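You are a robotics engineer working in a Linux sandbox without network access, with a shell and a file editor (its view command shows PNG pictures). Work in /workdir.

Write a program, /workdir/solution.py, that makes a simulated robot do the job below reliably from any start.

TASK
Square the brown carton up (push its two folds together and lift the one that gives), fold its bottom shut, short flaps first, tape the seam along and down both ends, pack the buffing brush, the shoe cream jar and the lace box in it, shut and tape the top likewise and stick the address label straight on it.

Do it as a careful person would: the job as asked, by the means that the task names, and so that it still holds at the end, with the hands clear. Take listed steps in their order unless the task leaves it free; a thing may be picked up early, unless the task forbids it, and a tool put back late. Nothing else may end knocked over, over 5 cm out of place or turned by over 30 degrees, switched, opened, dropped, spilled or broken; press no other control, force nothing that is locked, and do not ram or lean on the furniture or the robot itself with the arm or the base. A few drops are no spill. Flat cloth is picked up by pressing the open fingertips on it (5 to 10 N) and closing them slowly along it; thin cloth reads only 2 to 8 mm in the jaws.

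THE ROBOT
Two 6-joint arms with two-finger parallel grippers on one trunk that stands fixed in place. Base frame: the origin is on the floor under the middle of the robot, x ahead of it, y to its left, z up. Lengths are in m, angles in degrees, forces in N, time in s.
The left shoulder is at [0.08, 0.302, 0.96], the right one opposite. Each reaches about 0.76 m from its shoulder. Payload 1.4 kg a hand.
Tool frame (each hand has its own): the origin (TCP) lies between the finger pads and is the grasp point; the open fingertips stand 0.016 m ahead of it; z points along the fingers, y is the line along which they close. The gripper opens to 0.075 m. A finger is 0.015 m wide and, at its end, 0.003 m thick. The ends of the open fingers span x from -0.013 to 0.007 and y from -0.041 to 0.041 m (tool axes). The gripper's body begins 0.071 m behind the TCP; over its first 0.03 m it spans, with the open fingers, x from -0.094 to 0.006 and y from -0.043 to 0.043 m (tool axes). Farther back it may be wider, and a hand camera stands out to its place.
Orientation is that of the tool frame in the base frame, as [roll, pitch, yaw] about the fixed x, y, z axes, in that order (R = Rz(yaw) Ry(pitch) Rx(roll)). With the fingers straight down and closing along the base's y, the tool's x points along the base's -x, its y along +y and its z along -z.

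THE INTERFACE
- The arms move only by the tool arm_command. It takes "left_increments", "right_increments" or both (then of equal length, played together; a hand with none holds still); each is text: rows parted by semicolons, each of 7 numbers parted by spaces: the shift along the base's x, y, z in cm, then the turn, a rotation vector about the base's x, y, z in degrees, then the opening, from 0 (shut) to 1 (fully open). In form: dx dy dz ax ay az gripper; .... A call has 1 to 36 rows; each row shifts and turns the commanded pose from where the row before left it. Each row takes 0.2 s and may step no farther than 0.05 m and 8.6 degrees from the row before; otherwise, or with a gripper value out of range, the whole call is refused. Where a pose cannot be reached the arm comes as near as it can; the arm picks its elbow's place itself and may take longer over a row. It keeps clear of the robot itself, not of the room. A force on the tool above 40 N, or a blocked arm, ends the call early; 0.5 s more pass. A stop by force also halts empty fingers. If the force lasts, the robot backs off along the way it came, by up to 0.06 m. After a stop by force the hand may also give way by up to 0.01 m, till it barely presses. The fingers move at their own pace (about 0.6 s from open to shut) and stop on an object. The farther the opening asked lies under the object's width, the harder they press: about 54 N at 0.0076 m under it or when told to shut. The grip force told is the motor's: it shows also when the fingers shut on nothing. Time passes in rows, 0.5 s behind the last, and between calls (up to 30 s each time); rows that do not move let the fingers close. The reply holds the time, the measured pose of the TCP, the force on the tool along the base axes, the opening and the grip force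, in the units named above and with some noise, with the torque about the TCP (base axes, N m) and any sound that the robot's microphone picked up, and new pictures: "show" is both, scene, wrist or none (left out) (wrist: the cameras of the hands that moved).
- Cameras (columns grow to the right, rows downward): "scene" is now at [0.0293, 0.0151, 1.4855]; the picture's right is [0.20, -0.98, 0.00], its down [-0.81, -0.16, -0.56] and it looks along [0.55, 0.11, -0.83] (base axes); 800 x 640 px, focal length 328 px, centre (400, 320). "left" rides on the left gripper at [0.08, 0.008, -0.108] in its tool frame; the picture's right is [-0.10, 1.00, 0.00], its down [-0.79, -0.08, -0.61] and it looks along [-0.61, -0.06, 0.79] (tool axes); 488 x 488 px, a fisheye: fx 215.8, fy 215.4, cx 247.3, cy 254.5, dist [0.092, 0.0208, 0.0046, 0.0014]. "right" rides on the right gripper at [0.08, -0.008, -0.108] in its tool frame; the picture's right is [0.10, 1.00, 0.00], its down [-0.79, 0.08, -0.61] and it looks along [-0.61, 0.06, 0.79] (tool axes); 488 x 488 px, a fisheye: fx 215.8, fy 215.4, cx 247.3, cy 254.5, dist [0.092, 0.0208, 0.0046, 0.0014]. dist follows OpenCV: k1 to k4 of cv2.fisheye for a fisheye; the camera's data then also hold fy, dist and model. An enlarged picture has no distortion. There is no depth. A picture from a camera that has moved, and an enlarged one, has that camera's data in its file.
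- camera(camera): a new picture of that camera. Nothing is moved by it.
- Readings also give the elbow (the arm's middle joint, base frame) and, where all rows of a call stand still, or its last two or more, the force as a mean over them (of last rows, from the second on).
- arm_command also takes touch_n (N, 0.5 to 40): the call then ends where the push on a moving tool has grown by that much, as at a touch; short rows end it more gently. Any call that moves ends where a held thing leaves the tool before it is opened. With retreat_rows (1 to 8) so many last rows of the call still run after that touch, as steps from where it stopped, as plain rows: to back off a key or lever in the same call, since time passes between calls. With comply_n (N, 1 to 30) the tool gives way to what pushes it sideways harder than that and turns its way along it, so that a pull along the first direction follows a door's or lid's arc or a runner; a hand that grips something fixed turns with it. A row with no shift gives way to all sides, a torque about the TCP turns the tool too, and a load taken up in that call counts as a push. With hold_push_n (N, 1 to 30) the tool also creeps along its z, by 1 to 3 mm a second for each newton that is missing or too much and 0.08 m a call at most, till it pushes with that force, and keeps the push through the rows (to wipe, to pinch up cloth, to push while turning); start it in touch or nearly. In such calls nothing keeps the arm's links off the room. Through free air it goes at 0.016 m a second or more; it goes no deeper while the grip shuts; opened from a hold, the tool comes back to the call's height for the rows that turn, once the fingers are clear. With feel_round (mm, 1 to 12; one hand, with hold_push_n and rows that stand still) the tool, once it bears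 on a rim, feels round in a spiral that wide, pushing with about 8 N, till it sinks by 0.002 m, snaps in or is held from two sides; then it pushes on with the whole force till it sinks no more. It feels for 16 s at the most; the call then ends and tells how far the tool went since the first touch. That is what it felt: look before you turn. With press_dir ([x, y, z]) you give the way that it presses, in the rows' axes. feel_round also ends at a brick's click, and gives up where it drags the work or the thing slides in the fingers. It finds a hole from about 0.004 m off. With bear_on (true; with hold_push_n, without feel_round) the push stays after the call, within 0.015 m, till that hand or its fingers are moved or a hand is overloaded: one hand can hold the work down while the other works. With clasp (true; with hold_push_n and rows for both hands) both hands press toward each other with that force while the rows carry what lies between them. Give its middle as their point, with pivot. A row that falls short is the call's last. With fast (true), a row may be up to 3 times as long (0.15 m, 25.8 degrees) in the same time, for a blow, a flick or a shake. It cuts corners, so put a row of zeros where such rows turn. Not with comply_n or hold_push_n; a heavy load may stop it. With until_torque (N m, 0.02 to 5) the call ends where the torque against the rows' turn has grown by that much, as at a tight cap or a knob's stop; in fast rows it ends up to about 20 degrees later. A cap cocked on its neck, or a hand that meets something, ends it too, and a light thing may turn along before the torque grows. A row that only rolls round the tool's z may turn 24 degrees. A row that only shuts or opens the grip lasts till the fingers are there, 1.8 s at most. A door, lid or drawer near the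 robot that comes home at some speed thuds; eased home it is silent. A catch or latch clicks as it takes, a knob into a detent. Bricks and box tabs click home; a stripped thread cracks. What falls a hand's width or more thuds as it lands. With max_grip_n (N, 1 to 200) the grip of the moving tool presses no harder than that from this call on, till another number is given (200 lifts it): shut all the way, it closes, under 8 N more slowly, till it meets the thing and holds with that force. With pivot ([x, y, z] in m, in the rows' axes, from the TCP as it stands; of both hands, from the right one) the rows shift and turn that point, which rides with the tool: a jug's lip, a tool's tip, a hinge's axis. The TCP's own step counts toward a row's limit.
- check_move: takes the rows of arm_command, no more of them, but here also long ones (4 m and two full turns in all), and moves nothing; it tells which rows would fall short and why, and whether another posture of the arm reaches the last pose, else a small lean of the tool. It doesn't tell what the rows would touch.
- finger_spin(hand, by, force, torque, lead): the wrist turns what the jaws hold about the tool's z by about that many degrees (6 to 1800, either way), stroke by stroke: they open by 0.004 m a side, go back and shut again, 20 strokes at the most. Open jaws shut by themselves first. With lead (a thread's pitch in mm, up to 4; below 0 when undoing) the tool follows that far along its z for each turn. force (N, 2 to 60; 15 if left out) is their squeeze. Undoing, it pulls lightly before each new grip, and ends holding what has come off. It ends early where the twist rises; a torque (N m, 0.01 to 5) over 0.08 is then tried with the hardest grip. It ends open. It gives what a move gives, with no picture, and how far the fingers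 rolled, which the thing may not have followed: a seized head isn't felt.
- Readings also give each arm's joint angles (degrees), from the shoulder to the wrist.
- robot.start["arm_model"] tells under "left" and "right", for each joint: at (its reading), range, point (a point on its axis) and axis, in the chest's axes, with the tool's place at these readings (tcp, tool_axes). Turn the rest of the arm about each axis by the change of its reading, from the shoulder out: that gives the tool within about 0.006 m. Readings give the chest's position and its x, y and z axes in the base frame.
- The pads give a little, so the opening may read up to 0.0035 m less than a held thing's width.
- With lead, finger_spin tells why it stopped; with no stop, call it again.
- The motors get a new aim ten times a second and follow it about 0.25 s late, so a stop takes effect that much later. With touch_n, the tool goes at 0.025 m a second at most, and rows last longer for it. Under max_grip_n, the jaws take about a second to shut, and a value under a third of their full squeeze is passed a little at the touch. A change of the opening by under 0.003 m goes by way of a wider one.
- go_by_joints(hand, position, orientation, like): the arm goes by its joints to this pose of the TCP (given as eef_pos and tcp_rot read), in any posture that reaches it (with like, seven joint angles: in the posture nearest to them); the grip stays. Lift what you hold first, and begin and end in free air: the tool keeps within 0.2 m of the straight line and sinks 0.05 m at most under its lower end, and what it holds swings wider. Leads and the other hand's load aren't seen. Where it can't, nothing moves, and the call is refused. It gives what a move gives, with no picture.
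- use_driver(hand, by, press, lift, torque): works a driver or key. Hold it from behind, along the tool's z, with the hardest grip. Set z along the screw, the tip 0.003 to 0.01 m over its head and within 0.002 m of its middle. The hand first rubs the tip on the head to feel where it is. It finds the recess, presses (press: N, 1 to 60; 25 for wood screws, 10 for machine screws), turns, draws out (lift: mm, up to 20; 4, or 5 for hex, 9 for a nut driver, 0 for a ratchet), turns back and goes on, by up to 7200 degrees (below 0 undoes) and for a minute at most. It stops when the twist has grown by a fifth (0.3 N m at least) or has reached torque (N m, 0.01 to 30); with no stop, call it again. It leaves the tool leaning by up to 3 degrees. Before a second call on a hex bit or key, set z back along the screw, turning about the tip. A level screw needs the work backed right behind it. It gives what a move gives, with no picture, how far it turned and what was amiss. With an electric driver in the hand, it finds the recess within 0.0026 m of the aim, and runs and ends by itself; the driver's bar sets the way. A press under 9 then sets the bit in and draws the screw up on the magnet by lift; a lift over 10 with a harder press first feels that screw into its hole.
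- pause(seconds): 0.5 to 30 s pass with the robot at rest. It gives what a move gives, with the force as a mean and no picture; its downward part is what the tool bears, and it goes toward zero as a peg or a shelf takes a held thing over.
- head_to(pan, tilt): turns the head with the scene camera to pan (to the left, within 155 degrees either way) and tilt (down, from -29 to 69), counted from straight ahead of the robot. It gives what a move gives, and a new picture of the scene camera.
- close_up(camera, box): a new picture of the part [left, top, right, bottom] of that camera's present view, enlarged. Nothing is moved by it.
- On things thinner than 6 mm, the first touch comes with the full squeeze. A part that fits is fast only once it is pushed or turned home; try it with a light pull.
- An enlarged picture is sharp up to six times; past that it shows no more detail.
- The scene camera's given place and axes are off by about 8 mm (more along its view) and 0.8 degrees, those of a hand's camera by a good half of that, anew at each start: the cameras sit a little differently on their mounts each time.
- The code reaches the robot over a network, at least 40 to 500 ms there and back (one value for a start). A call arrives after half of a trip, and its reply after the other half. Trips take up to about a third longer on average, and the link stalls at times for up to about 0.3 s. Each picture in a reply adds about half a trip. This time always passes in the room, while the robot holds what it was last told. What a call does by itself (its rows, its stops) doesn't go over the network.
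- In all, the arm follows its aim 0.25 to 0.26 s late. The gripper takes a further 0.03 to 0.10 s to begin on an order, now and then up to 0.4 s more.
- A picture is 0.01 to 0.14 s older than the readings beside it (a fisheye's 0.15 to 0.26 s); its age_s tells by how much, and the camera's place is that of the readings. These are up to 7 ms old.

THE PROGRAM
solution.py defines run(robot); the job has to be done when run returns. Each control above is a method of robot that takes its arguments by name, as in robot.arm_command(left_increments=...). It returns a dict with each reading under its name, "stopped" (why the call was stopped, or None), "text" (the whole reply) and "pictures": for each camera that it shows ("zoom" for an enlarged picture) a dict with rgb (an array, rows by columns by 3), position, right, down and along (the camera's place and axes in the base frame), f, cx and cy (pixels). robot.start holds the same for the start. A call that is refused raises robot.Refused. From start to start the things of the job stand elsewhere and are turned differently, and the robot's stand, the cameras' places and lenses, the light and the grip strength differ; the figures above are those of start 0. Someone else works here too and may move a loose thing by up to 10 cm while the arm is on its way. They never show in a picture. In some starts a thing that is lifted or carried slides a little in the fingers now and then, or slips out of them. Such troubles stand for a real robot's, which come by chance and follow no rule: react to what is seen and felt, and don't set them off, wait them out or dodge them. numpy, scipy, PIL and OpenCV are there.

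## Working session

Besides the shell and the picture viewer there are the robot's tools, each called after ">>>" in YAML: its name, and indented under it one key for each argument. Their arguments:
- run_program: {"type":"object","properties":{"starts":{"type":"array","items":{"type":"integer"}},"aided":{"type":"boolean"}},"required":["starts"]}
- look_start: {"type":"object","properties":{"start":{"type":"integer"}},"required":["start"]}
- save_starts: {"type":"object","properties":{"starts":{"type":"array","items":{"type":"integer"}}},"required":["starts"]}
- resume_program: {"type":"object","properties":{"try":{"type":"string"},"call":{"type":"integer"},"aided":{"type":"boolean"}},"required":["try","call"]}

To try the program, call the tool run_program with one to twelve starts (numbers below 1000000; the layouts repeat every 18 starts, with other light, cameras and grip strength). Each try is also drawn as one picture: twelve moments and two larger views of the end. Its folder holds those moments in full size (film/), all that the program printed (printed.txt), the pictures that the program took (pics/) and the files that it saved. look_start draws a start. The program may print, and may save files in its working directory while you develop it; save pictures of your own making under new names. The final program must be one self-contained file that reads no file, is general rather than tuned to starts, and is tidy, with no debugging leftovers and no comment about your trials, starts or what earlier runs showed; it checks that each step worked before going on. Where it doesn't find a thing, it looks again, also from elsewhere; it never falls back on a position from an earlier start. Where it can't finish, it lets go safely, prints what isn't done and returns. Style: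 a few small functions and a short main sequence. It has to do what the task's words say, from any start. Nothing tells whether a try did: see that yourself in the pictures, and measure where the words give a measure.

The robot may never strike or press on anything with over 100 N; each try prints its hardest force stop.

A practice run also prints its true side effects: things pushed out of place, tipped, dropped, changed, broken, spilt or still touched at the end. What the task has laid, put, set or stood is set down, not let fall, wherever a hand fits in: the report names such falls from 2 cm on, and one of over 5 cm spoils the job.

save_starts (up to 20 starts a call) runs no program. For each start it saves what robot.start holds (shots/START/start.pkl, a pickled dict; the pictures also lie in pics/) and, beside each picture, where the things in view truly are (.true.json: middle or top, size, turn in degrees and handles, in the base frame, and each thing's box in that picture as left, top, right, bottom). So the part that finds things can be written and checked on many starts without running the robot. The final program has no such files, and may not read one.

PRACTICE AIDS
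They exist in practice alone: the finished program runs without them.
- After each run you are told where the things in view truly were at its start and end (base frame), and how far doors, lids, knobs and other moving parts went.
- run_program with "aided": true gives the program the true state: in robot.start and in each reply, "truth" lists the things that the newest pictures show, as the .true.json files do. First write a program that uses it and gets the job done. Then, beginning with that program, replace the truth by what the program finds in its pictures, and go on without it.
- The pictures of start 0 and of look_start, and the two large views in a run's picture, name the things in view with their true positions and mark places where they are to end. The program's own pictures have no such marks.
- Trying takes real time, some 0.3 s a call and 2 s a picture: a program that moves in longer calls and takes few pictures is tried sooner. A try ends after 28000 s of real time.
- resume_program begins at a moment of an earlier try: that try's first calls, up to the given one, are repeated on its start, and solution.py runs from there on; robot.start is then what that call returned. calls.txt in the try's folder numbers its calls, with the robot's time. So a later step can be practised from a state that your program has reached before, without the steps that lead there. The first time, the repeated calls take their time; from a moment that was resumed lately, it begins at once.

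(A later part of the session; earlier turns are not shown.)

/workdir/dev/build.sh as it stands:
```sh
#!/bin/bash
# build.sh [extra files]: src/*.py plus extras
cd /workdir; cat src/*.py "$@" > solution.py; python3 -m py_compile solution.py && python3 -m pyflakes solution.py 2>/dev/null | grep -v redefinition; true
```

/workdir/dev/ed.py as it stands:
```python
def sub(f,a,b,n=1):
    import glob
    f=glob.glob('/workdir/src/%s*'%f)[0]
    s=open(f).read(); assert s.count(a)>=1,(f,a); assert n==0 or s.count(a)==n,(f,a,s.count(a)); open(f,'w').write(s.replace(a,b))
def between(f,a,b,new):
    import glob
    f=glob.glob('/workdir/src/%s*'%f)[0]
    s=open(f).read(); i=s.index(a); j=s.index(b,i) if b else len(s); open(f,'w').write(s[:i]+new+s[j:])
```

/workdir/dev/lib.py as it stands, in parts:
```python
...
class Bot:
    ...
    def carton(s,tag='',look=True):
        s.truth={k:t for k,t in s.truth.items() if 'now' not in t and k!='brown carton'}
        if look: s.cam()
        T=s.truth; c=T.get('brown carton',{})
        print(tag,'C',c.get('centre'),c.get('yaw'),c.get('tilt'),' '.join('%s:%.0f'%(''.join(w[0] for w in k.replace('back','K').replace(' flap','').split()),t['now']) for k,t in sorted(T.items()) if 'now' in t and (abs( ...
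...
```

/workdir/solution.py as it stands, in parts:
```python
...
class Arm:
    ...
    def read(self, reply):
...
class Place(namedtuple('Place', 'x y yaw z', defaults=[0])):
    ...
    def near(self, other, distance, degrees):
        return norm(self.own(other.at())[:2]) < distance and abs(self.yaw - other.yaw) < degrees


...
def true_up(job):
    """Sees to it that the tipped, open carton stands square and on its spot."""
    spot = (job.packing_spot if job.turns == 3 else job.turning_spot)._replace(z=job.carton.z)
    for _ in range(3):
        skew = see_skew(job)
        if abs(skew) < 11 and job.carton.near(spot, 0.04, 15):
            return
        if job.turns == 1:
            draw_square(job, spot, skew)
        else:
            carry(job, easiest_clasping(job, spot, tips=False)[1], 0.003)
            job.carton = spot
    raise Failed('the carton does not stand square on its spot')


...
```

View /workdir/runs/101_start138/film.png

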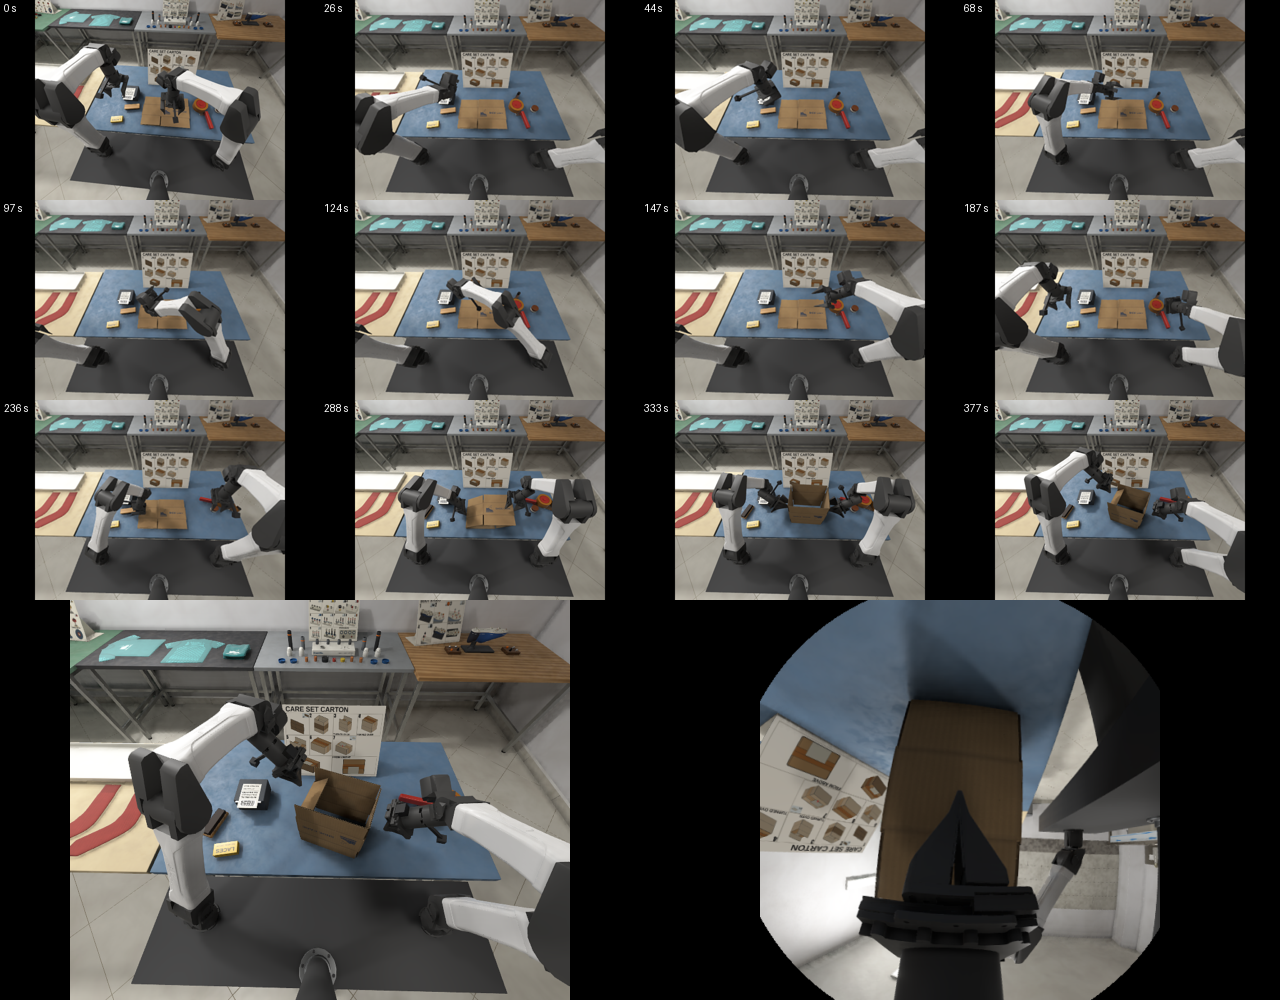

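```bash
cd /workdir; grep -h "FAILED\|>>" runs/101_start*/log.txt | cut -c1-260 | head -20; for s in 136 139; do echo "#### $s"; cat runs/101_start$s/log.txt | awk '/== 6 /{f=1} /PROVOKE/{f=0} f' | cut -c1-190; done; echo; grep -v '^\[[0-9]* t[0-9]*\]       \.' runs/101_start143/log.txt | awk '/== 1 /{f=1} /== 7/{f=0} f' | cut -c1-150; echo;  cat runs/101_start135/log.txt | awk '/== 6 /{f=1} /PROVOKE/{f=0} f' | cut -c1-190
```

```text
[142 t283]   >> ['stopped in row 1 (left hand): the force on the tool passed its limit at 40 N (the readings are from after the stop); the commanded pose is now the measured one']
[142 t283] FAILED ('stopped in row 1 (left hand): the force on the tool passed its limit at 40 N (the readings are from after the stop); the commanded pose is now the m [('release', 1070), ('move', 340), ('go', 331)]
[216 t440] FAILED ('the carton does not look as it should',) [('<module>', 74), ('run', 2173), ('carry_out', 2057), ('crease_short_flap', 1554), ('see_carton', 910)]
[225 t452] FAILED ('the carton does not look as it should',) [('<module>', 74), ('run', 2173), ('carry_out', 2057), ('crease_short_flap', 1554), ('see_carton', 910)]
[234 t463] FAILED ('the carton does not look as it should',) [('<module>', 74), ('run', 2173), ('carry_out', 2057), ('crease_short_flap', 1554), ('see_carton', 910)]
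[243 t474] FAILED ('the carton does not look as it should',) [('<module>', 74), ('run', 2173), ('carry_out', 2057), ('crease_short_flap', 1554), ('see_carton', 910)]
#### 136
[183 t367] == 6 stand it bottom up real 444
[184 t367]   carton (354 -15 4) [3.] 0.96 0.016 spill 0.01 true (364 -14 4) z742 tilt 0 Kw:89 lw:91 rw:91
[185 t377]       . slide:1513 l 346 122 811 lag -2 1 -1 g0 | r 368 -153 814 lag -4 -0 -4 g0
[186 t378]       . slide:1514 l 343 122 810 lag 1 1 0 g0 | r 366 -152 811 lag -2 -1 -1 g0
[187 t380]       . slide:1515 l 348 100 810 lag -2 -2 0 g0 | r 364 -131 807 lag -3 2 3 g0
[188 t382]       . slide:1516 l 369 71 810 lag -3 -3 0 g0 | r 353 -159 805 lag 1 1 5 g0
[189 t385]       . slide:1518 l 341 140 863 lag -1 1 1 g0 | r 319 -237 850 lag -4 1 -0 g0
[190 t389]       . slide:1519 l 311 329 955 lag -4 2 3 g0 | r 296 -329 961 lag 1 0 -1 g0
[191 t389]   carton (358 -45 -4) [-6.] 0.95 0.017 spill 0.02 true (369 -35 -3) z742 tilt 0 Kw:97 lw:83 rw:83
[192 t395]       . carry:1408 l 358 121 848 lag 2 0 -1 g67 | r 341 -211 843 lag -2 0 4 g67
[193 t396]       . carry:1409 l 358 95 812 lag -0 2 -5 g67 | r 341 -186 802 lag -0 1 5 g67
[194 t398]       . carry:1410 l 357 96 806 lag 1 1 1 g67 | r 340 -186 803 lag 1 -0 4 g67
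[195 t400]       . carry:1411 l 360 74 805 lag -3 -3 2 g67 | r 344 -162 805 lag -2 1 2 g67
[196 t405]       . carry:1415 l 351 84 902 lag 4 3 3 g67 | r 355 -147 902 lag -12 1 3 g67
[197 t405]   peek turned true (359 -12 10) z893 tilt 88 Kw:105 lw:75 rw:75 
[198 t408]       . carry:1416 l 348 84 873 lag 6 3 -0 g68 | r 352 -146 872 lag -10 -0 -0 g67
[199 t411]       . carry:1417 l 359 122 906 lag -3 0 9 g67 | r 344 -180 912 lag -4 -0 3 g67
[200 t416]       . carry:1418 l 311 346 950 lag -6 -1 7 g67 | r 303 -343 959 lag -8 -0 1 g67
[201 t416]   tipped 1 true (359 -13 9) z866 tilt 90 lw:77 rw:77
[201 t416] == 7 true it up for folding real 504
[202 t416]   skew 13.75 (350 -32 -4) true (359 -13 9) z866 tilt 90 lw:77 rw:77
#### 139
[203 t327] == 6 stand it bottom up real 433
[204 t327]   carton (353 -44 6) [2.] 0.95 0.016 spill 0.04 true (364 -47 6) z742 tilt 0 Kw:89 lw:91 rw:91
[205 t335]       . slide:1513 l 338 92 811 lag -1 1 -1 g0 | r 369 -181 813 lag -0 -1 -3 g0
[206 t336]       . slide:1514 l 339 93 810 lag -1 0 0 g0 | r 368 -182 809 lag 1 0 1 g0
[207 t338]       . slide:1515 l 344 75 810 lag -3 -6 0 g0 | r 369 -164 808 lag -3 7 2 g0
[208 t340]       . slide:1516 l 371 74 809 lag -5 -6 1 g0 | r 353 -162 807 lag 1 4 3 g0
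[209 t342]       . slide:1518 l 353 145 863 lag -4 -0 0 g0 | r 321 -227 863 lag -0 -1 1 g0
[210 t346]       . slide:1519 l 305 336 955 lag -2 -1 1 g0 | r 311 -329 953 lag -0 -1 1 g0
[211 t346]   carton (363 -45 -3) [2.] 0.95 0.015 spill 0.06 true (373 -47 -3) z742 tilt 0 Kw:90 lw:90 rw:90
[212 t351]       . carry:1408 l 366 123 845 lag -2 -1 2 g68 | r 343 -210 846 lag 2 -1 1 g67
[213 t352]       . carry:1409 l 368 98 808 lag -5 -2 -1 g68 | r 347 -185 808 lag -0 -1 -1 g67
[214 t353]       . carry:1410 l 362 97 806 lag 1 -0 1 g68 | r 345 -185 805 lag 2 -1 2 g67
[215 t355]       . carry:1411 l 367 75 804 lag -6 -3 3 g68 | r 348 -163 802 lag 0 2 5 g67
[216 t360]       . carry:1415 l 349 68 902 lag 6 4 3 g68 | r 351 -157 906 lag -9 -4 -1 g67
[217 t360]   peek turned true (334 -6 21) z875 tilt 82 Kw:120 lw:60 rw:60 
[218 t362]       . carry:1416 l 355 56 876 lag -0 16 -4 g68 | r 346 -151 876 lag -3 -10 -4 g67
[219 t364]       . carry:1417 l 357 106 907 lag -0 1 8 g68 | r 342 -195 914 lag -1 -1 1 g67
[220 t369]       . carry:1418 l 305 349 952 lag -4 0 4 g68 | r 314 -343 957 lag -5 0 -2 g67
[221 t369]   tipped 1 true (331 -21 23) z866 tilt 90 Kw:114 lw:66 rw:66
[221 t369] == 7 true it up for folding real 486
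[222 t369]   skew 23.5 (328 -48 0) true (331 -21 23) z866 tilt 90 Kw:114 lw:66 rw:66

[107 t198] == 1 make room on the right real 264
[112 t205]   locate shoe cream jar wrist (537 -427 2) 0.94 0.00 true (542 -434 -151) z761 tilt 0
[117 t218]   locate shoe cream jar  (535 -427 -4) 0.94 0.00 true (542 -434 -151) z761 tilt 0
[122 t224]   locate shoe cream jar wrist (538 -427 1) 0.96 0.00 true (542 -434 -151) z761 tilt 0
[127 t233]   picked shoe cream jar gap 0.0499
[133 t242]   put (385 -420 -5)
[133 t242] == 2 lay the tape gun ready real 315
[138 t248]   locate tape gun wrist (420 -273 9) 0.91 0.00 true (428 -276 9) z769 tilt 0
[143 t256]   picked tape gun gap 0.0218
[149 t270]   put (495 -480 -105)
[151 t274]   locate tape gun  None None true (493 -489 -105) z769 tilt 0
[155 t284]   locate tape gun  (488 -485 -106) 0.93 0.00 true (493 -489 -105) z769 tilt 0
[155 t284] == 3 make room on the left real 368
[159 t290]   locate buffing brush wrist (371 253 -26) 0.98 0.00 true (378 246 -26) z757 tilt 0
[163 t299]   picked buffing brush gap 0.0418
[168 t308]   put (325 390 -86)
[168 t308] == 4 make room on the left real 395
[172 t319]   locate lace box wrist (425 380 83) 0.99 0.00 true (432 375 83) z752 tilt 0
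[177 t328]   picked lace box gap 0.0437
[183 t337]   put (430 390 52)
[183 t337] == 5 square the carton up real 430
[185 t340]   locate flat carton  (387 -20 6) 0.96 0.01 
[193 t354]   locate flat carton  (381 -43 0) 0.96 0.01 
[204 t372]   peek crack true (390 39 2) z742 tilt 0 Kw:151 lw:29 rw:29 
[215 t402]   carton (384 -5 2) [-1.] 0.95 0.018 spill 0.05 true (390 -14 1) z742 tilt 0 Kw:89 lw:91 rw:91
[215 t402] == 6 stand it bottom up real 523
[216 t402]   carton (384 -5 2) [-0.] 0.95 0.018 spill 0.05 true (390 -14 1) z742 tilt 0 Kw:89 lw:91 rw:91
[222 t420]   peek turned true (368 -49 -3) z893 tilt 89 Kw:90 lw:90 rw:90 
[226 t430]   tipped 1 true (365 -49 -3) z866 tilt 90 Kw:91 lw:89 rw:89

[193 t339] == 6 stand it bottom up real 433
[194 t339]   carton (377 9 -1) [-0.] 0.96 0.017 spill 0.00 true (379 4 -1) z742 tilt 0 Kw:89 lw:91 rw:91
[195 t347]       . carry:1408 l 374 177 844 lag -1 -2 2 g68 | r 365 -158 849 lag 1 0 -2 g68
[196 t348]       . carry:1409 l 375 152 804 lag -2 -2 3 g68 | r 371 -130 810 lag -4 -3 -3 g68
[197 t349]       . carry:1410 l 370 149 803 lag 3 1 3 g68 | r 364 -133 807 lag 3 -0 0 g68
[197 t349]   !! limit right [  5.  46. 156. -88.  41.  98.] 367 -108 807
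[198 t352]       . carry:1411 l 371 126 803 lag 1 -0 3 g68 | r 368 -110 806 lag -1 2 1 g68
[199 t356]       . carry:1415 l 353 74 897 lag 1 -2 7 g68 | r 344 -162 905 lag -2 1 -0 g68
[200 t356]   peek turned true (363 -48 -3) z893 tilt 90 Kw:90 lw:90 rw:90 
[201 t359]       . carry:1416 l 354 72 873 lag 0 0 -2 g68 | r 342 -164 874 lag 0 3 -2 g68
[202 t362]       . carry:1417 l 356 107 910 lag -0 -0 4 g68 | r 341 -197 912 lag -1 1 3 g68
[203 t366]       . carry:1418 l 302 345 952 lag -1 1 3 g68 | r 326 -344 953 lag -2 -0 2 g68
[204 t366]   tipped 1 true (362 -48 -3) z866 tilt 90 Kw:90 lw:90 rw:90
[204 t366] == 7 true it up for folding real 466
[205 t366]   skew 0.0 (361 -47 -3) true (362 -48 -3) z866 tilt 90 Kw:90 lw:90 rw:90
```

```bash
cd /workdir; cat runs/101_start136/log.txt | awk '/== 3 /{f=1} /== 6/{f=0} f' | cut -c1-170 | head -36; grep -n "def release" -B32 -A16 src/40_job.py
```

```text
[129 t258] == 3 make room on the left real 309
[130 t262]       . hover:1002 l 280 195 856 lag -0 -0 0 g68
[131 t263]       . hover:1003 l 280 194 822 lag -0 0 -1 g68
[133 t265]   locate buffing brush wrist (255 212 -34) 1.00 0.00 true (268 209 -34) z757 tilt 0
[134 t267]       . take:1018 l 278 196 760 lag 1 -2 1 g68
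[135 t268]       . take:1019 l 279 195 761 lag 0 0 0 g68
[136 t271]       . take:1021 l 280 195 760 lag -1 0 1 g42
[138 t274]       . take:1027 l 277 197 856 lag 2 -2 0 g42
[138 t274]   picked buffing brush gap 0.0415
[139 t279]       . put:1077 l 246 363 782 lag 1 -3 -1 g42
[140 t280]       . put:1078 l 246 359 780 lag 1 1 1 g42
[141 t282]       . put:1081 l 241 358 760 lag 6 2 -1 g42
[142 t283]   >> ['stopped in row 1 (left hand): the force on the tool passed its limit at 40 N (the readings are from after the stop); the commanded pose is now the measu
[142 t283] FAILED ('stopped in row 1 (left hand): the force on the tool passed its limit at 40 N (the readings are from after the stop); the commanded pose is now the m [
[142 t283]  l 242 359 759 lag 0 0 0 | r 296 -327 973 lag 0 0 0
[143 t283] true (387 10 0) z742 tilt 0 Kw:178
[144 t285]       . back_off:2018 r 296 -327 973 lag -0 0 -0 g48
[145 t286]       . back_off:2019 r 295 -328 999 lag 1 1 1 g48
[146 t287]       . back_off:2018 l 243 358 759 lag -0 0 0 g68
[147 t289]       . back_off:2019 l 243 359 819 lag 0 0 0 g68
[148 t290]       . retire:2032 r 294 -328 975 lag -0 -0 0 g48
[149 t296]       . retire:2032 l 307 331 977 lag -3 0 -3 g68
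[149 t296] == 4 make room on the left real 353
[149 t296] == 5 square the carton up real 353
[150 t297]       . square_up:1359 l 304 332 973 lag -0 -1 0 g68 | r 293 -329 976 lag 1 0 -0 g48
[151 t297]   locate flat carton  (374 -67 0) 0.96 0.02 
[153 t303]       . drag_flat:1272 l 385 35 824 lag -1 -2 -2 g75 | r 363 -168 823 lag 0 2 -1 g75
[154 t305]       . drag_flat:1273 l 385 34 763 lag -1 -1 -1 g75 | r 361 -167 764 lag 2 0 -2 g75
[155 t306]       . drag_flat:1274 l 383 34 761 lag 0 -1 1 g75 | r 360 -167 760 lag 3 1 2 g75
[156 t309]       . drag_flat:1275 l 361 49 753 lag 3 1 -1 g75 | r 381 -153 755 lag 4 4 -3 g75
[157 t310]       . drag_flat:1277 l 367 47 822 lag -2 2 -0 g75 | r 384 -150 820 lag 1 1 2 g75
[158 t314]       . drag_flat:1278 l 308 330 959 lag -1 1 -1 g75 | r 298 -331 960 lag -1 2 -1 g75
[159 t314]   locate flat carton  (372 -52 12) 0.96 0.01 
[161 t318]       . take_folds:1296 l 322 139 840 lag -2 -1 0 g0 | r 404 -247 810 lag 0 -0 0 g75
[162 t319]       . take_folds:1298 l 320 137 766 lag 0 1 -1 g0 | r 401 -247 760 lag 3 -0 -0 g75
[163 t320]       . take_folds:1299 l 319 139 763 lag 2 -1 2 g0 | r 403 -247 759 lag 1 0 1 g75
202-        try:
203-            take(job, thing, grasp, place)
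204-            return grasp
205-        except Failed as failure:
206-            print(f'Trouble: {failure}.')
207-            job.held.pop(grasp.hand, None)
208-            job.bot.arms[grasp.hand].load = None
209-            job.bot.arms[grasp.hand].rest()
210-            job.bot.move(grasp.hand, to(grip=opened(grasp)), max_grip_n=200)
211-            job.bot.move(grasp.hand, holding(grasp, place, HOVER))
212-            if 'reach' in str(failure):
213-                grasps = [other for other in grasps if other is not grasp] or grasps
214-    raise Failed(f'the {thing.name} cannot be picked up')
215-
216-
217-def check_hold(job, hand):
218-    thing, grasp = job.held[hand]
219-    require(job.bot.arms[hand].gap > grasp.width / 2, f'the {thing.name} has slipped out')
220-
221-
222-def lost(job, hand):
223-    """The thing that has slipped out of the hand, if one has. It is taken to lie under the hand."""
224-    arm = job.bot.arms[hand]
225-    if hand in job.held:
226-        job.bot.pause(1)
227-        if arm.gap < job.held[hand][1].width / 2:
228-            thing, arm.load = job.held.pop(hand)[0], None
229-            job.places[thing] = Place(*arm.true_p[:2], job.places[thing].yaw)
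230-            return thing
231-    return None
232-
233-
234:def release(job, hand, room):
235-    grasp = job.held.pop(hand)[1]
236-    job.bot.arms[hand].load = None
237-    job.bot.move(hand, to(grip=opened(grasp, room), push=FREE))
238-    job.bot.move(hand, to(), max_grip_n=200)
239-
240-
241-def put(job, hand, place):
242-    """Sets the held thing down on the table."""
243-    bot, (thing, grasp) = job.bot, job.held[hand]
244-    bot.move(hand, holding(grasp, place, HOVER), holding(grasp, place, 0.02))
245-    bot.settle(hand)
246-    check_hold(job, hand)
247-    bot.arms[hand].load = None
248-    bot.move(hand, holding(grasp, place, -0.002), speed=0.04, max_grip_n=20)
249-    job.places[thing] = place
250-    release(job, hand, 0.026)
```

```bash
cd /workdir; python3 - <<'EOF'
exec(open('/workdir/dev/ed.py').read())
sub('50','abs(skew) < 11 and job.carton.near(spot, 0.04, 15)','abs(skew) < 6 and job.carton.near(spot, 0.035, 12)')
EOF
dev/build.sh; cp -r src src_102; awk 'length>100' solution.py; grep -n "TRUTH\|truth\|open(" solution.py; tail -12 solution.py
```

```text
            step(job, *details)
            return True
    return False


def run(robot):
    job = Job(robot)
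    for number, (_, *step) in enumerate(STEPS):
        if not carry_out(job, *step):
            print('Not done:', '; '.join(dict.fromkeys(name for name, *_ in STEPS[number:])))
            return
    print('The carton is packed, taped and labelled.')
```

>>> run_program:
  starts: [156,157,158,159,160,161,162,163,164,165,166,167]

```text
start 156: the program ran to its end; ended at 1228 s after 690 calls; force stops 0; side effects: none; picture: runs/102_start156/film.png
truly, at the start (base frame, m): buffing brush middle [0.393, 0.254, 0.757], turned 100.0 degrees; brown carton inside top [0.342, 0.06, 0.818], turned -90.0 degrees; shoe cream jar middle [0.425, -0.432, 0.76], turned 83.0 degrees; lace box middle [0.283, 0.348, 0.752], turned 100.0 degrees; address label middle [0.482, 0.285, 0.815], turned -90.0 degrees; brown carton back bottom flap middle [0.298, -0.09, 0.751], turned to 0.0 degrees (shut 90.0, open 0.0); brown carton back wall middle [0.387, -0.09, 0.751], turned to 178.0 degrees (shut 90.0, open 0.0); brown carton left bottom flap middle [0.302, 0.095, 0.748], turned to 0.0 degrees (shut 90.0, open 0.0); brown carton left wall middle [0.387, 0.095, 0.748], turned to 2.0 degrees (shut 90.0, open 0.0); brown carton back top flap middle [0.476, -0.09, 0.751], turned to 0.0 degrees (shut 90.0, open 0.0); brown carton front bottom flap middle [0.298, 0.06, 0.742], turned to 0.0 degrees (shut 90.0, open 0.0); label feeder middle [0.508, 0.285, 0.777], turned -90.0 degrees; brown carton left top flap middle [0.472, 0.095, 0.748], turned to 0.0 degrees (shut 90.0, open 0.0); brown carton front top flap middle [0.476, 0.06, 0.742], turned to 0.0 degrees (shut 90.0, open 0.0); red tape gun middle [0.411, -0.301, 0.769], turned 10.0 degrees;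 leaflet middle [0.746, -0.045, 0.873], turned -90.0 degrees
truly, at the end (base frame, m): brown carton middle [0.449, -0.046, 0.792], turned -93.0 degrees; lace box middle [0.356, -0.095, 0.759], turned 87.0 degrees; address label middle [0.334, -0.04, 0.845], turned 178.0 degrees; red tape gun middle [0.415, -0.302, 0.769], turned 10.0 degrees; brown carton right wall middle [0.367, -0.154, 0.792], turned to 89.6 degrees (shut 90.0, open 0.0); brown carton right top flap middle [0.369, -0.116, 0.839], turned to 89.9 degrees (shut 90.0, open 0.0); label feeder middle [0.508, 0.285, 0.777], turned -90.0 degrees; brown carton back top flap middle [0.334, -0.041, 0.843], turned to 90.1 degrees (shut 90.0, open 0.0); brown carton left wall middle [0.378, 0.07, 0.792], turned to 89.6 degrees (shut 90.0, open 0.0); brown carton front top flap middle [0.411, -0.044, 0.843], turned to 90.2 degrees (shut 90.0, open 0.0); brown carton left top flap middle [0.376, 0.031, 0.838], turned to 91.0 degrees (shut 90.0, open 0.0); brown carton back wall middle [0.296, -0.039, 0.792], turned to 90.4 degrees (shut 90.0, open 0.0)
truly, parts that move: brown carton back bottom flap turns from 90 (shut) to 0 (open) degrees: 0 at the start, -1.5 to 90.3 on the way, 90 at the end; brown carton back wall turns from 90 (shut) to 0 (open) degrees: 178 at the start, 45 to 178 on the way, 90.4 at the end; brown carton left bottom flap turns from 90 (shut) to 0 (open) degrees: 0 at the start, 0 to 145.7 on the way, 89.7 at the end; brown carton left wall turns from 90 (shut) to 0 (open) degrees: 2 at the start, 2 to 135 on the way, 89.6 at the end; brown carton back top flap turns from 90 (shut) to 0 (open) degrees: 0 at the start, -2 to 90.5 on the way, 90.1 at the end; brown carton front bottom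 flap turns from 90 (shut) to 0 (open) degrees: 0 at the start, -1.5 to 90.4 on the way, 90 at the end; brown carton left top flap turns from 90 (shut) to 0 (open) degrees: 0 at the start, -0.1 to 150.2 on the way, 91 at the end; brown carton front top flap turns from 90 (shut) to 0 (open) degrees: 0 at the start, -0.4 to 90.5 on the way, 90.2 at the end
The carton is packed, taped and labelled.

start 157: the program ran to its end; ended at 1176 s after 695 calls; force stops 1, the hardest at 40 N; side effects: none; picture: runs/102_start157/film.png
truly, at the start (base frame, m): buffing brush middle [0.346, 0.162, 0.757], turned 52.0 degrees; brown carton inside top [0.35, -0.024, 0.818], turned -93.0 degrees; shoe cream jar middle [0.3, -0.527, 0.76], turned -60.0 degrees; lace box middle [0.329, 0.315, 0.752], turned 134.0 degrees; address label middle [0.496, 0.193, 0.815], turned -94.0 degrees; brown carton back bottom flap middle [0.298, -0.172, 0.751], turned to 0.0 degrees (shut 90.0, open 0.0); brown carton back wall middle [0.387, -0.176, 0.751], turned to 178.0 degrees (shut 90.0, open 0.0); brown carton front bottom flap middle [0.306, -0.022, 0.742], turned to 0.0 degrees (shut 90.0, open 0.0); brown carton left bottom flap middle [0.311, 0.013, 0.748], turned to 0.0 degrees (shut 90.0, open 0.0); brown carton left wall middle [0.396, 0.009, 0.748], turned to 2.0 degrees (shut 90.0, open 0.0); brown carton back top flap middle [0.475, -0.181, 0.751], turned to 0.0 degrees (shut 90.0, open 0.0); brown carton front top flap middle [0.483, -0.031, 0.742], turned to 0.0 degrees (shut 90.0, open 0.0); brown carton left top flap middle [0.481, 0.004, 0.748], turned to 0.0 degrees (shut 90.0, open 0.0); label feeder middle [0.522, 0.191, 0.777], turned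 -94.0 degrees; red tape gun middle [0.443, -0.365, 0.769], turned 15.0 degrees; leaflet middle [0.729, -0.075, 0.873], turned -91.0 degrees
truly, at the end (base frame, m): brown carton middle [0.448, -0.052, 0.792], turned -93.0 degrees; lace box middle [0.359, -0.108, 0.759], turned -92.0 degrees; address label middle [0.338, -0.046, 0.846], turned 178.0 degrees; brown carton right wall middle [0.365, -0.16, 0.792], turned to 89.6 degrees (shut 90.0, open 0.0); brown carton right top flap middle [0.367, -0.122, 0.839], turned to 89.9 degrees (shut 90.0, open 0.0); red tape gun middle [0.448, -0.367, 0.769], turned 14.0 degrees; brown carton back top flap middle [0.332, -0.047, 0.843], turned to 90.1 degrees (shut 90.0, open 0.0); label feeder middle [0.522, 0.191, 0.777], turned -94.0 degrees; brown carton front top flap middle [0.409, -0.05, 0.843], turned to 90.2 degrees (shut 90.0, open 0.0); brown carton left wall middle [0.377, 0.063, 0.792], turned to 89.6 degrees (shut 90.0, open 0.0); brown carton back wall middle [0.294, -0.045, 0.792], turned to 90.4 degrees (shut 90.0, open 0.0); brown carton left top flap middle [0.375, 0.025, 0.839], turned to 90.3 degrees (shut 90.0, open 0.0)
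truly, parts that move: brown carton back bottom flap turns from 90 (shut) to 0 (open) degrees: 0 at the start, -1.5 to 90.3 on the way, 90 at the end; brown carton back wall turns from 90 (shut) to 0 (open) degrees: 178 at the start, 45 to 178 on the way, 90.4 at the end; brown carton front bottom flap turns from 90 (shut) to 0 (open) degrees: 0 at the start, -1.1 to 90.4 on the way, 90 at the end; brown carton left bottom flap turns from 90 (shut) to 0 (open) degrees: 0 at the start, 0 to 144.5 on the way, 89.7 at the end; brown carton left wall turns from 90 (shut) to 0 (open) degrees: 2 at the start, 2 to 135 on the way, 89.6 at the end; brown carton back top flap turns from 90 (shut) to 0 (open) degrees: 0 at the start, -7 to 90.5 on the way, 90.1 at the end; brown carton front top flap turns from 90 (shut) to 0 (open) degrees: 0 at the start, -0.5 to 90.4 on the way, 90.2 at the end; brown carton left top flap turns from 90 (shut) to 0 (open) degrees: 0 at the start, 0 to 149.1 on the way, 90.3 at the end
Trouble: stopped in row 4 (left hand): the force on the tool passed its limit at 40 N (the readings are from after the stop); the commanded pose is now the measured one.
The carton is packed, taped and labelled.

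start 158: the program ran to its end; ended at 1348 s after 710 calls; force stops 0; side effects: none; picture: runs/102_start158/film.png
truly, at the start (base frame, m): buffing brush middle [0.392, 0.166, 0.757], turned -3.0 degrees; brown carton inside top [0.372, -0.023, 0.818], turned -85.0 degrees; shoe cream jar middle [0.402, -0.534, 0.76], turned -166.0 degrees; lace box middle [0.396, 0.291, 0.752], turned 132.0 degrees; address label middle [0.518, 0.237, 0.815], turned -98.0 degrees; brown carton back bottom flap middle [0.341, -0.176, 0.751], turned to 0.0 degrees (shut 90.0, open 0.0); brown carton left bottom flap middle [0.329, 0.009, 0.748], turned to 0.0 degrees (shut 90.0, open 0.0); brown carton front bottom flap middle [0.328, -0.027, 0.742], turned to 0.0 degrees (shut 90.0, open 0.0); brown carton back wall middle [0.429, -0.169, 0.751], turned to 178.0 degrees (shut 90.0, open 0.0); brown carton left wall middle [0.413, 0.016, 0.748], turned to 2.0 degrees (shut 90.0, open 0.0); brown carton left top flap middle [0.498, 0.023, 0.748], turned to 0.0 degrees (shut 90.0, open 0.0); brown carton back top flap middle [0.518, -0.161, 0.751], turned to 0.0 degrees (shut 90.0, open 0.0); label feeder middle [0.543, 0.233, 0.777], turned -98.0 degrees; brown carton front top flap middle [0.505, -0.012, 0.742], turned to 0.0 degrees (shut 90.0, open 0.0); red tape gun middle [0.556, -0.381, 0.769], turned 8.0 degrees
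truly, at the end (base frame, m): brown carton middle [0.476, -0.053, 0.792], turned -92.0 degrees; lace box middle [0.382, -0.109, 0.759], turned 90.0 degrees; address label middle [0.362, -0.05, 0.845], turned 178.0 degrees; brown carton right wall middle [0.395, -0.162, 0.792], turned to 89.6 degrees (shut 90.0, open 0.0); brown carton right top flap middle [0.396, -0.124, 0.839], turned to 89.9 degrees (shut 90.0, open 0.0); label feeder middle [0.543, 0.233, 0.777], turned -98.0 degrees; brown carton back top flap middle [0.361, -0.049, 0.843], turned to 90.1 degrees (shut 90.0, open 0.0); brown carton left wall middle [0.404, 0.061, 0.792], turned to 89.6 degrees (shut 90.0, open 0.0); brown carton back wall middle [0.323, -0.047, 0.792], turned to 90.4 degrees (shut 90.0, open 0.0); brown carton left top flap middle [0.403, 0.023, 0.839], turned to 90.3 degrees (shut 90.0, open 0.0); brown carton front top flap middle [0.438, -0.052, 0.843], turned to 90.2 degrees (shut 90.0, open 0.0); red tape gun middle [0.561, -0.383, 0.769], turned 7.0 degrees
truly, parts that move: brown carton back bottom flap turns from 90 (shut) to 0 (open) degrees: 0 at the start, -1.5 to 90.4 on the way, 90 at the end; brown carton left bottom flap turns from 90 (shut) to 0 (open) degrees: 0 at the start, 0 to 142.7 on the way, 89.7 at the end; brown carton front bottom flap turns from 90 (shut) to 0 (open) degrees: 0 at the start, -0.5 to 90.4 on the way, 90 at the end; brown carton back wall turns from 90 (shut) to 0 (open) degrees: 178 at the start, 45 to 178 on the way, 90.4 at the end; brown carton left wall turns from 90 (shut) to 0 (open) degrees: 2 at the start, 2 to 135 on the way, 89.6 at the end; brown carton left top flap turns from 90 (shut) to 0 (open) degrees: 0 at the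 start, -0.5 to 149 on the way, 90.3 at the end; brown carton back top flap turns from 90 (shut) to 0 (open) degrees: 0 at the start, -1.6 to 90.4 on the way, 90.1 at the end; brown carton front top flap turns from 90 (shut) to 0 (open) degrees: 0 at the start, 0 to 90.4 on the way, 90.2 at the end
The carton is packed, taped and labelled.

start 159: the program ran to its end; ended at 1254 s after 712 calls; force stops 0; side effects: none; picture: runs/102_start159/film.png
truly, at the start (base frame, m): brown carton middle [0.463, 0.07, 0.742], turned -26.0 degrees; buffing brush middle [0.447, 0.332, 0.757], turned 1.0 degrees; brown carton inside top [0.444, 0.03, 0.818], turned -26.0 degrees; shoe cream jar middle [0.499, -0.302, 0.76], turned 28.0 degrees; lace box middle [0.495, 0.421, 0.752], turned -110.0 degrees; address label middle [0.639, 0.336, 0.815], turned -112.0 degrees; brown carton left bottom flap middle [0.395, 0.009, 0.748], turned to 0.0 degrees (shut 90.0, open 0.0); brown carton front bottom flap middle [0.425, -0.01, 0.742], turned to 0.0 degrees (shut 90.0, open 0.0); brown carton left wall middle [0.431, 0.086, 0.748], turned to 2.0 degrees (shut 90.0, open 0.0); red tape gun middle [0.5, -0.176, 0.769], turned 4.0 degrees; brown carton left top flap middle [0.468, 0.162, 0.748], turned to 0.0 degrees (shut 90.0, open 0.0); brown carton back bottom flap middle [0.56, -0.074, 0.751], turned to 0.0 degrees (shut 90.0, open 0.0); brown carton front top flap middle [0.501, 0.151, 0.742], turned to 0.0 degrees (shut 90.0, open 0.0); brown carton back wall middle [0.598, 0.006, 0.751], turned to 178.0 degrees (shut 90.0, open 0.0); brown carton back top flap middle [0.637, 0.086, 0.751], turned to 0.0 degrees (shut 90.0, open 0.0)
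truly, at the end (base frame, m): brown carton middle [0.474, 0.057, 0.792], turned -91.0 degrees; lace box middle [0.384, -0.005, 0.759], turned 89.0 degrees; address label middle [0.359, 0.06, 0.845], turned 180.0 degrees; brown carton left top flap middle [0.398, 0.131, 0.838], turned to 91.0 degrees (shut 90.0, open 0.0); brown carton back top flap middle [0.358, 0.057, 0.843], turned to 90.3 degrees (shut 90.0, open 0.0); brown carton back wall middle [0.32, 0.057, 0.792], turned to 90.4 degrees (shut 90.0, open 0.0); brown carton front top flap middle [0.436, 0.057, 0.843], turned to 90.3 degrees (shut 90.0, open 0.0); red tape gun middle [0.5, -0.182, 0.769], turned 3.0 degrees; brown carton right wall middle [0.396, -0.055, 0.792], turned to 89.6 degrees (shut 90.0, open 0.0); brown carton right top flap middle [0.396, -0.017, 0.839], turned to 90.0 degrees (shut 90.0, open 0.0); label feeder middle [0.663, 0.326, 0.777], turned -112.0 degrees
truly, parts that move: brown carton left bottom flap turns from 90 (shut) to 0 (open) degrees: 0 at the start, 0 to 144.8 on the way, 89.7 at the end; brown carton front bottom flap turns from 90 (shut) to 0 (open) degrees: 0 at the start, -1.1 to 90.4 on the way, 90 at the end; brown carton left wall turns from 90 (shut) to 0 (open) degrees: 2 at the start, 2 to 135 on the way, 89.6 at the end; brown carton left top flap turns from 90 (shut) to 0 (open) degrees: 0 at the start, 0 to 150.2 on the way, 91 at the end; brown carton back bottom flap turns from 90 (shut) to 0 (open) degrees: 0 at the start, -1.5 to 90.3 on the way, 90 at the end; brown carton front top flap turns from 90 (shut) to 0 (open) degrees: 0 at the start, 0 to 90.5 on the way, 90.3 at the end; brown carton back wall turns from 90 (shut) to 0 (open) degrees: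 178 at the start, 45 to 178 on the way, 90.4 at the end; brown carton back top flap turns from 90 (shut) to 0 (open) degrees: 0 at the start, -0.9 to 90.6 on the way, 90.3 at the end
The carton is packed, taped and labelled.

start 160: the program ran to its end; ended at 916 s after 509 calls; force stops 0; side effects: none; picture: runs/102_start160/film.png
truly, at the start (base frame, m): brown carton middle [0.477, 0.005, 0.742], turned -89.0 degrees; buffing brush middle [0.403, 0.205, 0.757], turned -44.0 degrees; brown carton inside top [0.432, 0.004, 0.818], turned -89.0 degrees; shoe cream jar middle [0.326, -0.48, 0.76], turned -180.0 degrees; lace box middle [0.409, 0.343, 0.752], turned -25.0 degrees; address label middle [0.574, 0.214, 0.815], turned -77.0 degrees; brown carton back bottom flap middle [0.391, -0.147, 0.751], turned to 0.0 degrees (shut 90.0, open 0.0); brown carton front bottom flap middle [0.388, 0.003, 0.742], turned to 0.0 degrees (shut 90.0, open 0.0); brown carton left bottom flap middle [0.391, 0.038, 0.748], turned to 0.0 degrees (shut 90.0, open 0.0); brown carton back wall middle [0.48, -0.145, 0.751], turned to 178.0 degrees (shut 90.0, open 0.0); brown carton left wall middle [0.476, 0.04, 0.748], turned to 2.0 degrees (shut 90.0, open 0.0); brown carton back top flap middle [0.568, -0.144, 0.751], turned to 0.0 degrees (shut 90.0, open 0.0); red tape gun middle [0.439, -0.327, 0.769], turned 10.0 degrees; brown carton front top flap middle [0.566, 0.006, 0.742], turned to 0.0 degrees (shut 90.0, open 0.0); brown carton left top flap middle [0.561, 0.041, 0.748], turned to 0.0 degrees (shut 90.0, open 0.0); leaflet middle [0.744, -0.145, 0.873], turned -93.0 degrees
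truly, at the end (base frame, m): brown carton middle [0.439, -0.087, 0.742], turned -94.0 degrees; buffing brush middle [0.479, 0.386, 0.757], turned -74.0 degrees; brown carton inside top [0.394, -0.083, 0.818], turned -94.0 degrees; shoe cream jar middle [0.326, -0.48, 0.76], turned -180.0 degrees; lace box middle [0.409, 0.343, 0.752], turned -25.0 degrees; address label middle [0.574, 0.214, 0.815], turned -77.0 degrees; brown carton right wall middle [0.431, -0.199, 0.819], turned to 89.6 degrees (shut 90.0, open 0.0); brown carton right bottom flap middle [0.387, -0.157, 0.819], turned to 89.9 degrees (shut 90.0, open 0.0); brown carton back bottom flap middle [0.388, -0.084, 0.857], turned to 90.1 degrees (shut 90.0, open 0.0); brown carton back wall middle [0.439, -0.087, 0.895], turned to 90.4 degrees (shut 90.0, open 0.0); brown carton right top flap middle [0.516, -0.204, 0.818], turned to 1.4 degrees (shut 90.0, open 0.0); brown carton front bottom flap middle [0.389, -0.083, 0.78], turned to 90.2 degrees (shut 90.0, open 0.0); red tape gun middle [0.492, -0.476, 0.769], turned -106.0 degrees; brown carton back top flap middle [0.528, -0.094, 0.895], turned to 1.1 degrees (shut 90.0, open 0.0); brown carton left bottom flap middle [0.398, -0.01, 0.818], turned to 89.9 degrees (shut 90.0, open 0.0); brown carton left wall middle [0.447, 0.025, 0.819], turned to 89.6 degrees (shut 90.0, open 0.0)
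truly, parts that move: brown carton back bottom flap turns from 90 (shut) to 0 (open) degrees: 0 at the start, -1.5 to 90.5 on the way, 90.1 at the end; brown carton front bottom flap turns from 90 (shut) to 0 (open) degrees: 0 at the start, -0.8 to 90.5 on the way, 90.2 at the end; brown carton left bottom flap turns from 90 (shut) to 0 (open) degrees: 0 at the start, 0 to 140.4 on the way, 89.9 at the end; brown carton back wall turns from 90 (shut) to 0 (open) degrees: 178 at the start, 45 to 178 on the way, 90.4 at the end; brown carton left wall turns from 90 (shut) to 0 (open) degrees: 2 at the start, 2 to 135 on the way, 89.6 at the end; brown carton back top flap turns from 90 (shut) to 0 (open) degrees: 0 at the start, -0.8 to 1.8 on the way, 1.1 at the end; brown carton front top flap turns from 90 (shut) to 0 (open) degrees: 0 at the start, 0 to 2.4 on the way, 0.9 at the end; brown carton left top flap turns from 90 (shut) to 0 (open) degrees: 0 at the start, 0 to 0.9 on the way, 0.3 at the end
Trouble: stopped in row 6 (left hand): the arm was blocked (hand on something outside); the commanded pose is now the measured one.
Trouble: stopped in row 6 (left hand): the arm was blocked (hand on something outside); the commanded pose is now the measured one.
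Trouble: the left arm cannot reach so far.
Trouble: the left arm cannot reach so far.
Not done: pack the buffing brush; pack the shoe cream jar; pack the lace box; fold the left short flap of the top; fold the right short flap of the top; fold the long flaps of the top; tape the top; stick the label on; put the tape gun back

start 161: the program ran to its end; ended at 1239 s after 710 calls; force stops 0; side effects: none; picture: runs/102_start161/film.png
truly, at the start (base frame, m): brown carton middle [0.386, 0.05, 0.742], turned -85.0 degrees; buffing brush middle [0.378, 0.246, 0.757], turned -26.0 degrees; brown carton inside top [0.342, 0.046, 0.818], turned -85.0 degrees; shoe cream jar middle [0.493, -0.418, 0.76], turned -149.0 degrees; lace box middle [0.432, 0.375, 0.752], turned 83.0 degrees; address label middle [0.54, 0.295, 0.815], turned -59.0 degrees; brown carton back bottom flap middle [0.312, -0.108, 0.751], turned to 0.0 degrees (shut 90.0, open 0.0); brown carton front bottom flap middle [0.298, 0.042, 0.742], turned to 0.0 degrees (shut 90.0, open 0.0); brown carton left bottom flap middle [0.298, 0.077, 0.748], turned to 0.0 degrees (shut 90.0, open 0.0); brown carton back wall middle [0.4, -0.099, 0.751], turned to 178.0 degrees (shut 90.0, open 0.0); brown carton left wall middle [0.383, 0.085, 0.748], turned to 2.0 degrees (shut 90.0, open 0.0); brown carton back top flap middle [0.489, -0.091, 0.751], turned to 0.0 degrees (shut 90.0, open 0.0); brown carton front top flap middle [0.475, 0.059, 0.742], turned to 0.0 degrees (shut 90.0, open 0.0); brown carton left top flap middle [0.467, 0.093, 0.748], turned to 0.0 degrees (shut 90.0, open 0.0); red tape gun middle [0.428, -0.276, 0.769], turned 9.0 degrees; label feeder middle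 [0.562, 0.309, 0.777], turned -59.0 degrees
truly, at the end (base frame, m): brown carton middle [0.442, -0.041, 0.792], turned -92.0 degrees; lace box middle [0.347, -0.099, 0.759], turned -92.0 degrees; address label middle [0.334, -0.039, 0.845], turned 177.0 degrees; red tape gun middle [0.428, -0.277, 0.769], turned 8.0 degrees; brown carton right wall middle [0.361, -0.151, 0.792], turned to 89.6 degrees (shut 90.0, open 0.0); brown carton right top flap middle [0.363, -0.113, 0.837], turned to 93.4 degrees (shut 90.0, open 0.0); brown carton left wall middle [0.369, 0.073, 0.792], turned to 89.6 degrees (shut 90.0, open 0.0); brown carton back top flap middle [0.327, -0.038, 0.843], turned to 90.5 degrees (shut 90.0, open 0.0); brown carton left top flap middle [0.368, 0.035, 0.836], turned to 94.0 degrees (shut 90.0, open 0.0); brown carton front top flap middle [0.404, -0.04, 0.843], turned to 90.5 degrees (shut 90.0, open 0.0); label feeder middle [0.562, 0.309, 0.777], turned -59.0 degrees; brown carton back wall middle [0.289, -0.037, 0.792], turned to 90.4 degrees (shut 90.0, open 0.0)
truly, parts that move: brown carton back bottom flap turns from 90 (shut) to 0 (open) degrees: 0 at the start, -1.5 to 90.5 on the way, 90 at the end; brown carton front bottom flap turns from 90 (shut) to 0 (open) degrees: 0 at the start, -0.5 to 90.6 on the way, 90 at the end; brown carton left bottom flap turns from 90 (shut) to 0 (open) degrees: 0 at the start, 0 to 139.5 on the way, 89.7 at the end; brown carton back wall turns from 90 (shut) to 0 (open) degrees: 178 at the start, 45 to 178 on the way, 90.4 at the end; brown carton left wall turns from 90 (shut) to 0 (open) degrees: 2 at the start, 2 to 135 on the way, 89.6 at the end; brown carton back top flap turns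 from 90 (shut) to 0 (open) degrees: 0 at the start, -1.3 to 90.9 on the way, 90.5 at the end; brown carton front top flap turns from 90 (shut) to 0 (open) degrees: 0 at the start, -0.3 to 90.8 on the way, 90.5 at the end; brown carton left top flap turns from 90 (shut) to 0 (open) degrees: 0 at the start, -1.5 to 152.4 on the way, 94 at the end
The carton is packed, taped and labelled.

start 162: the program ran to its end; ended at 1225 s after 735 calls; force stops 0; side effects: none; picture: runs/102_start162/film.png
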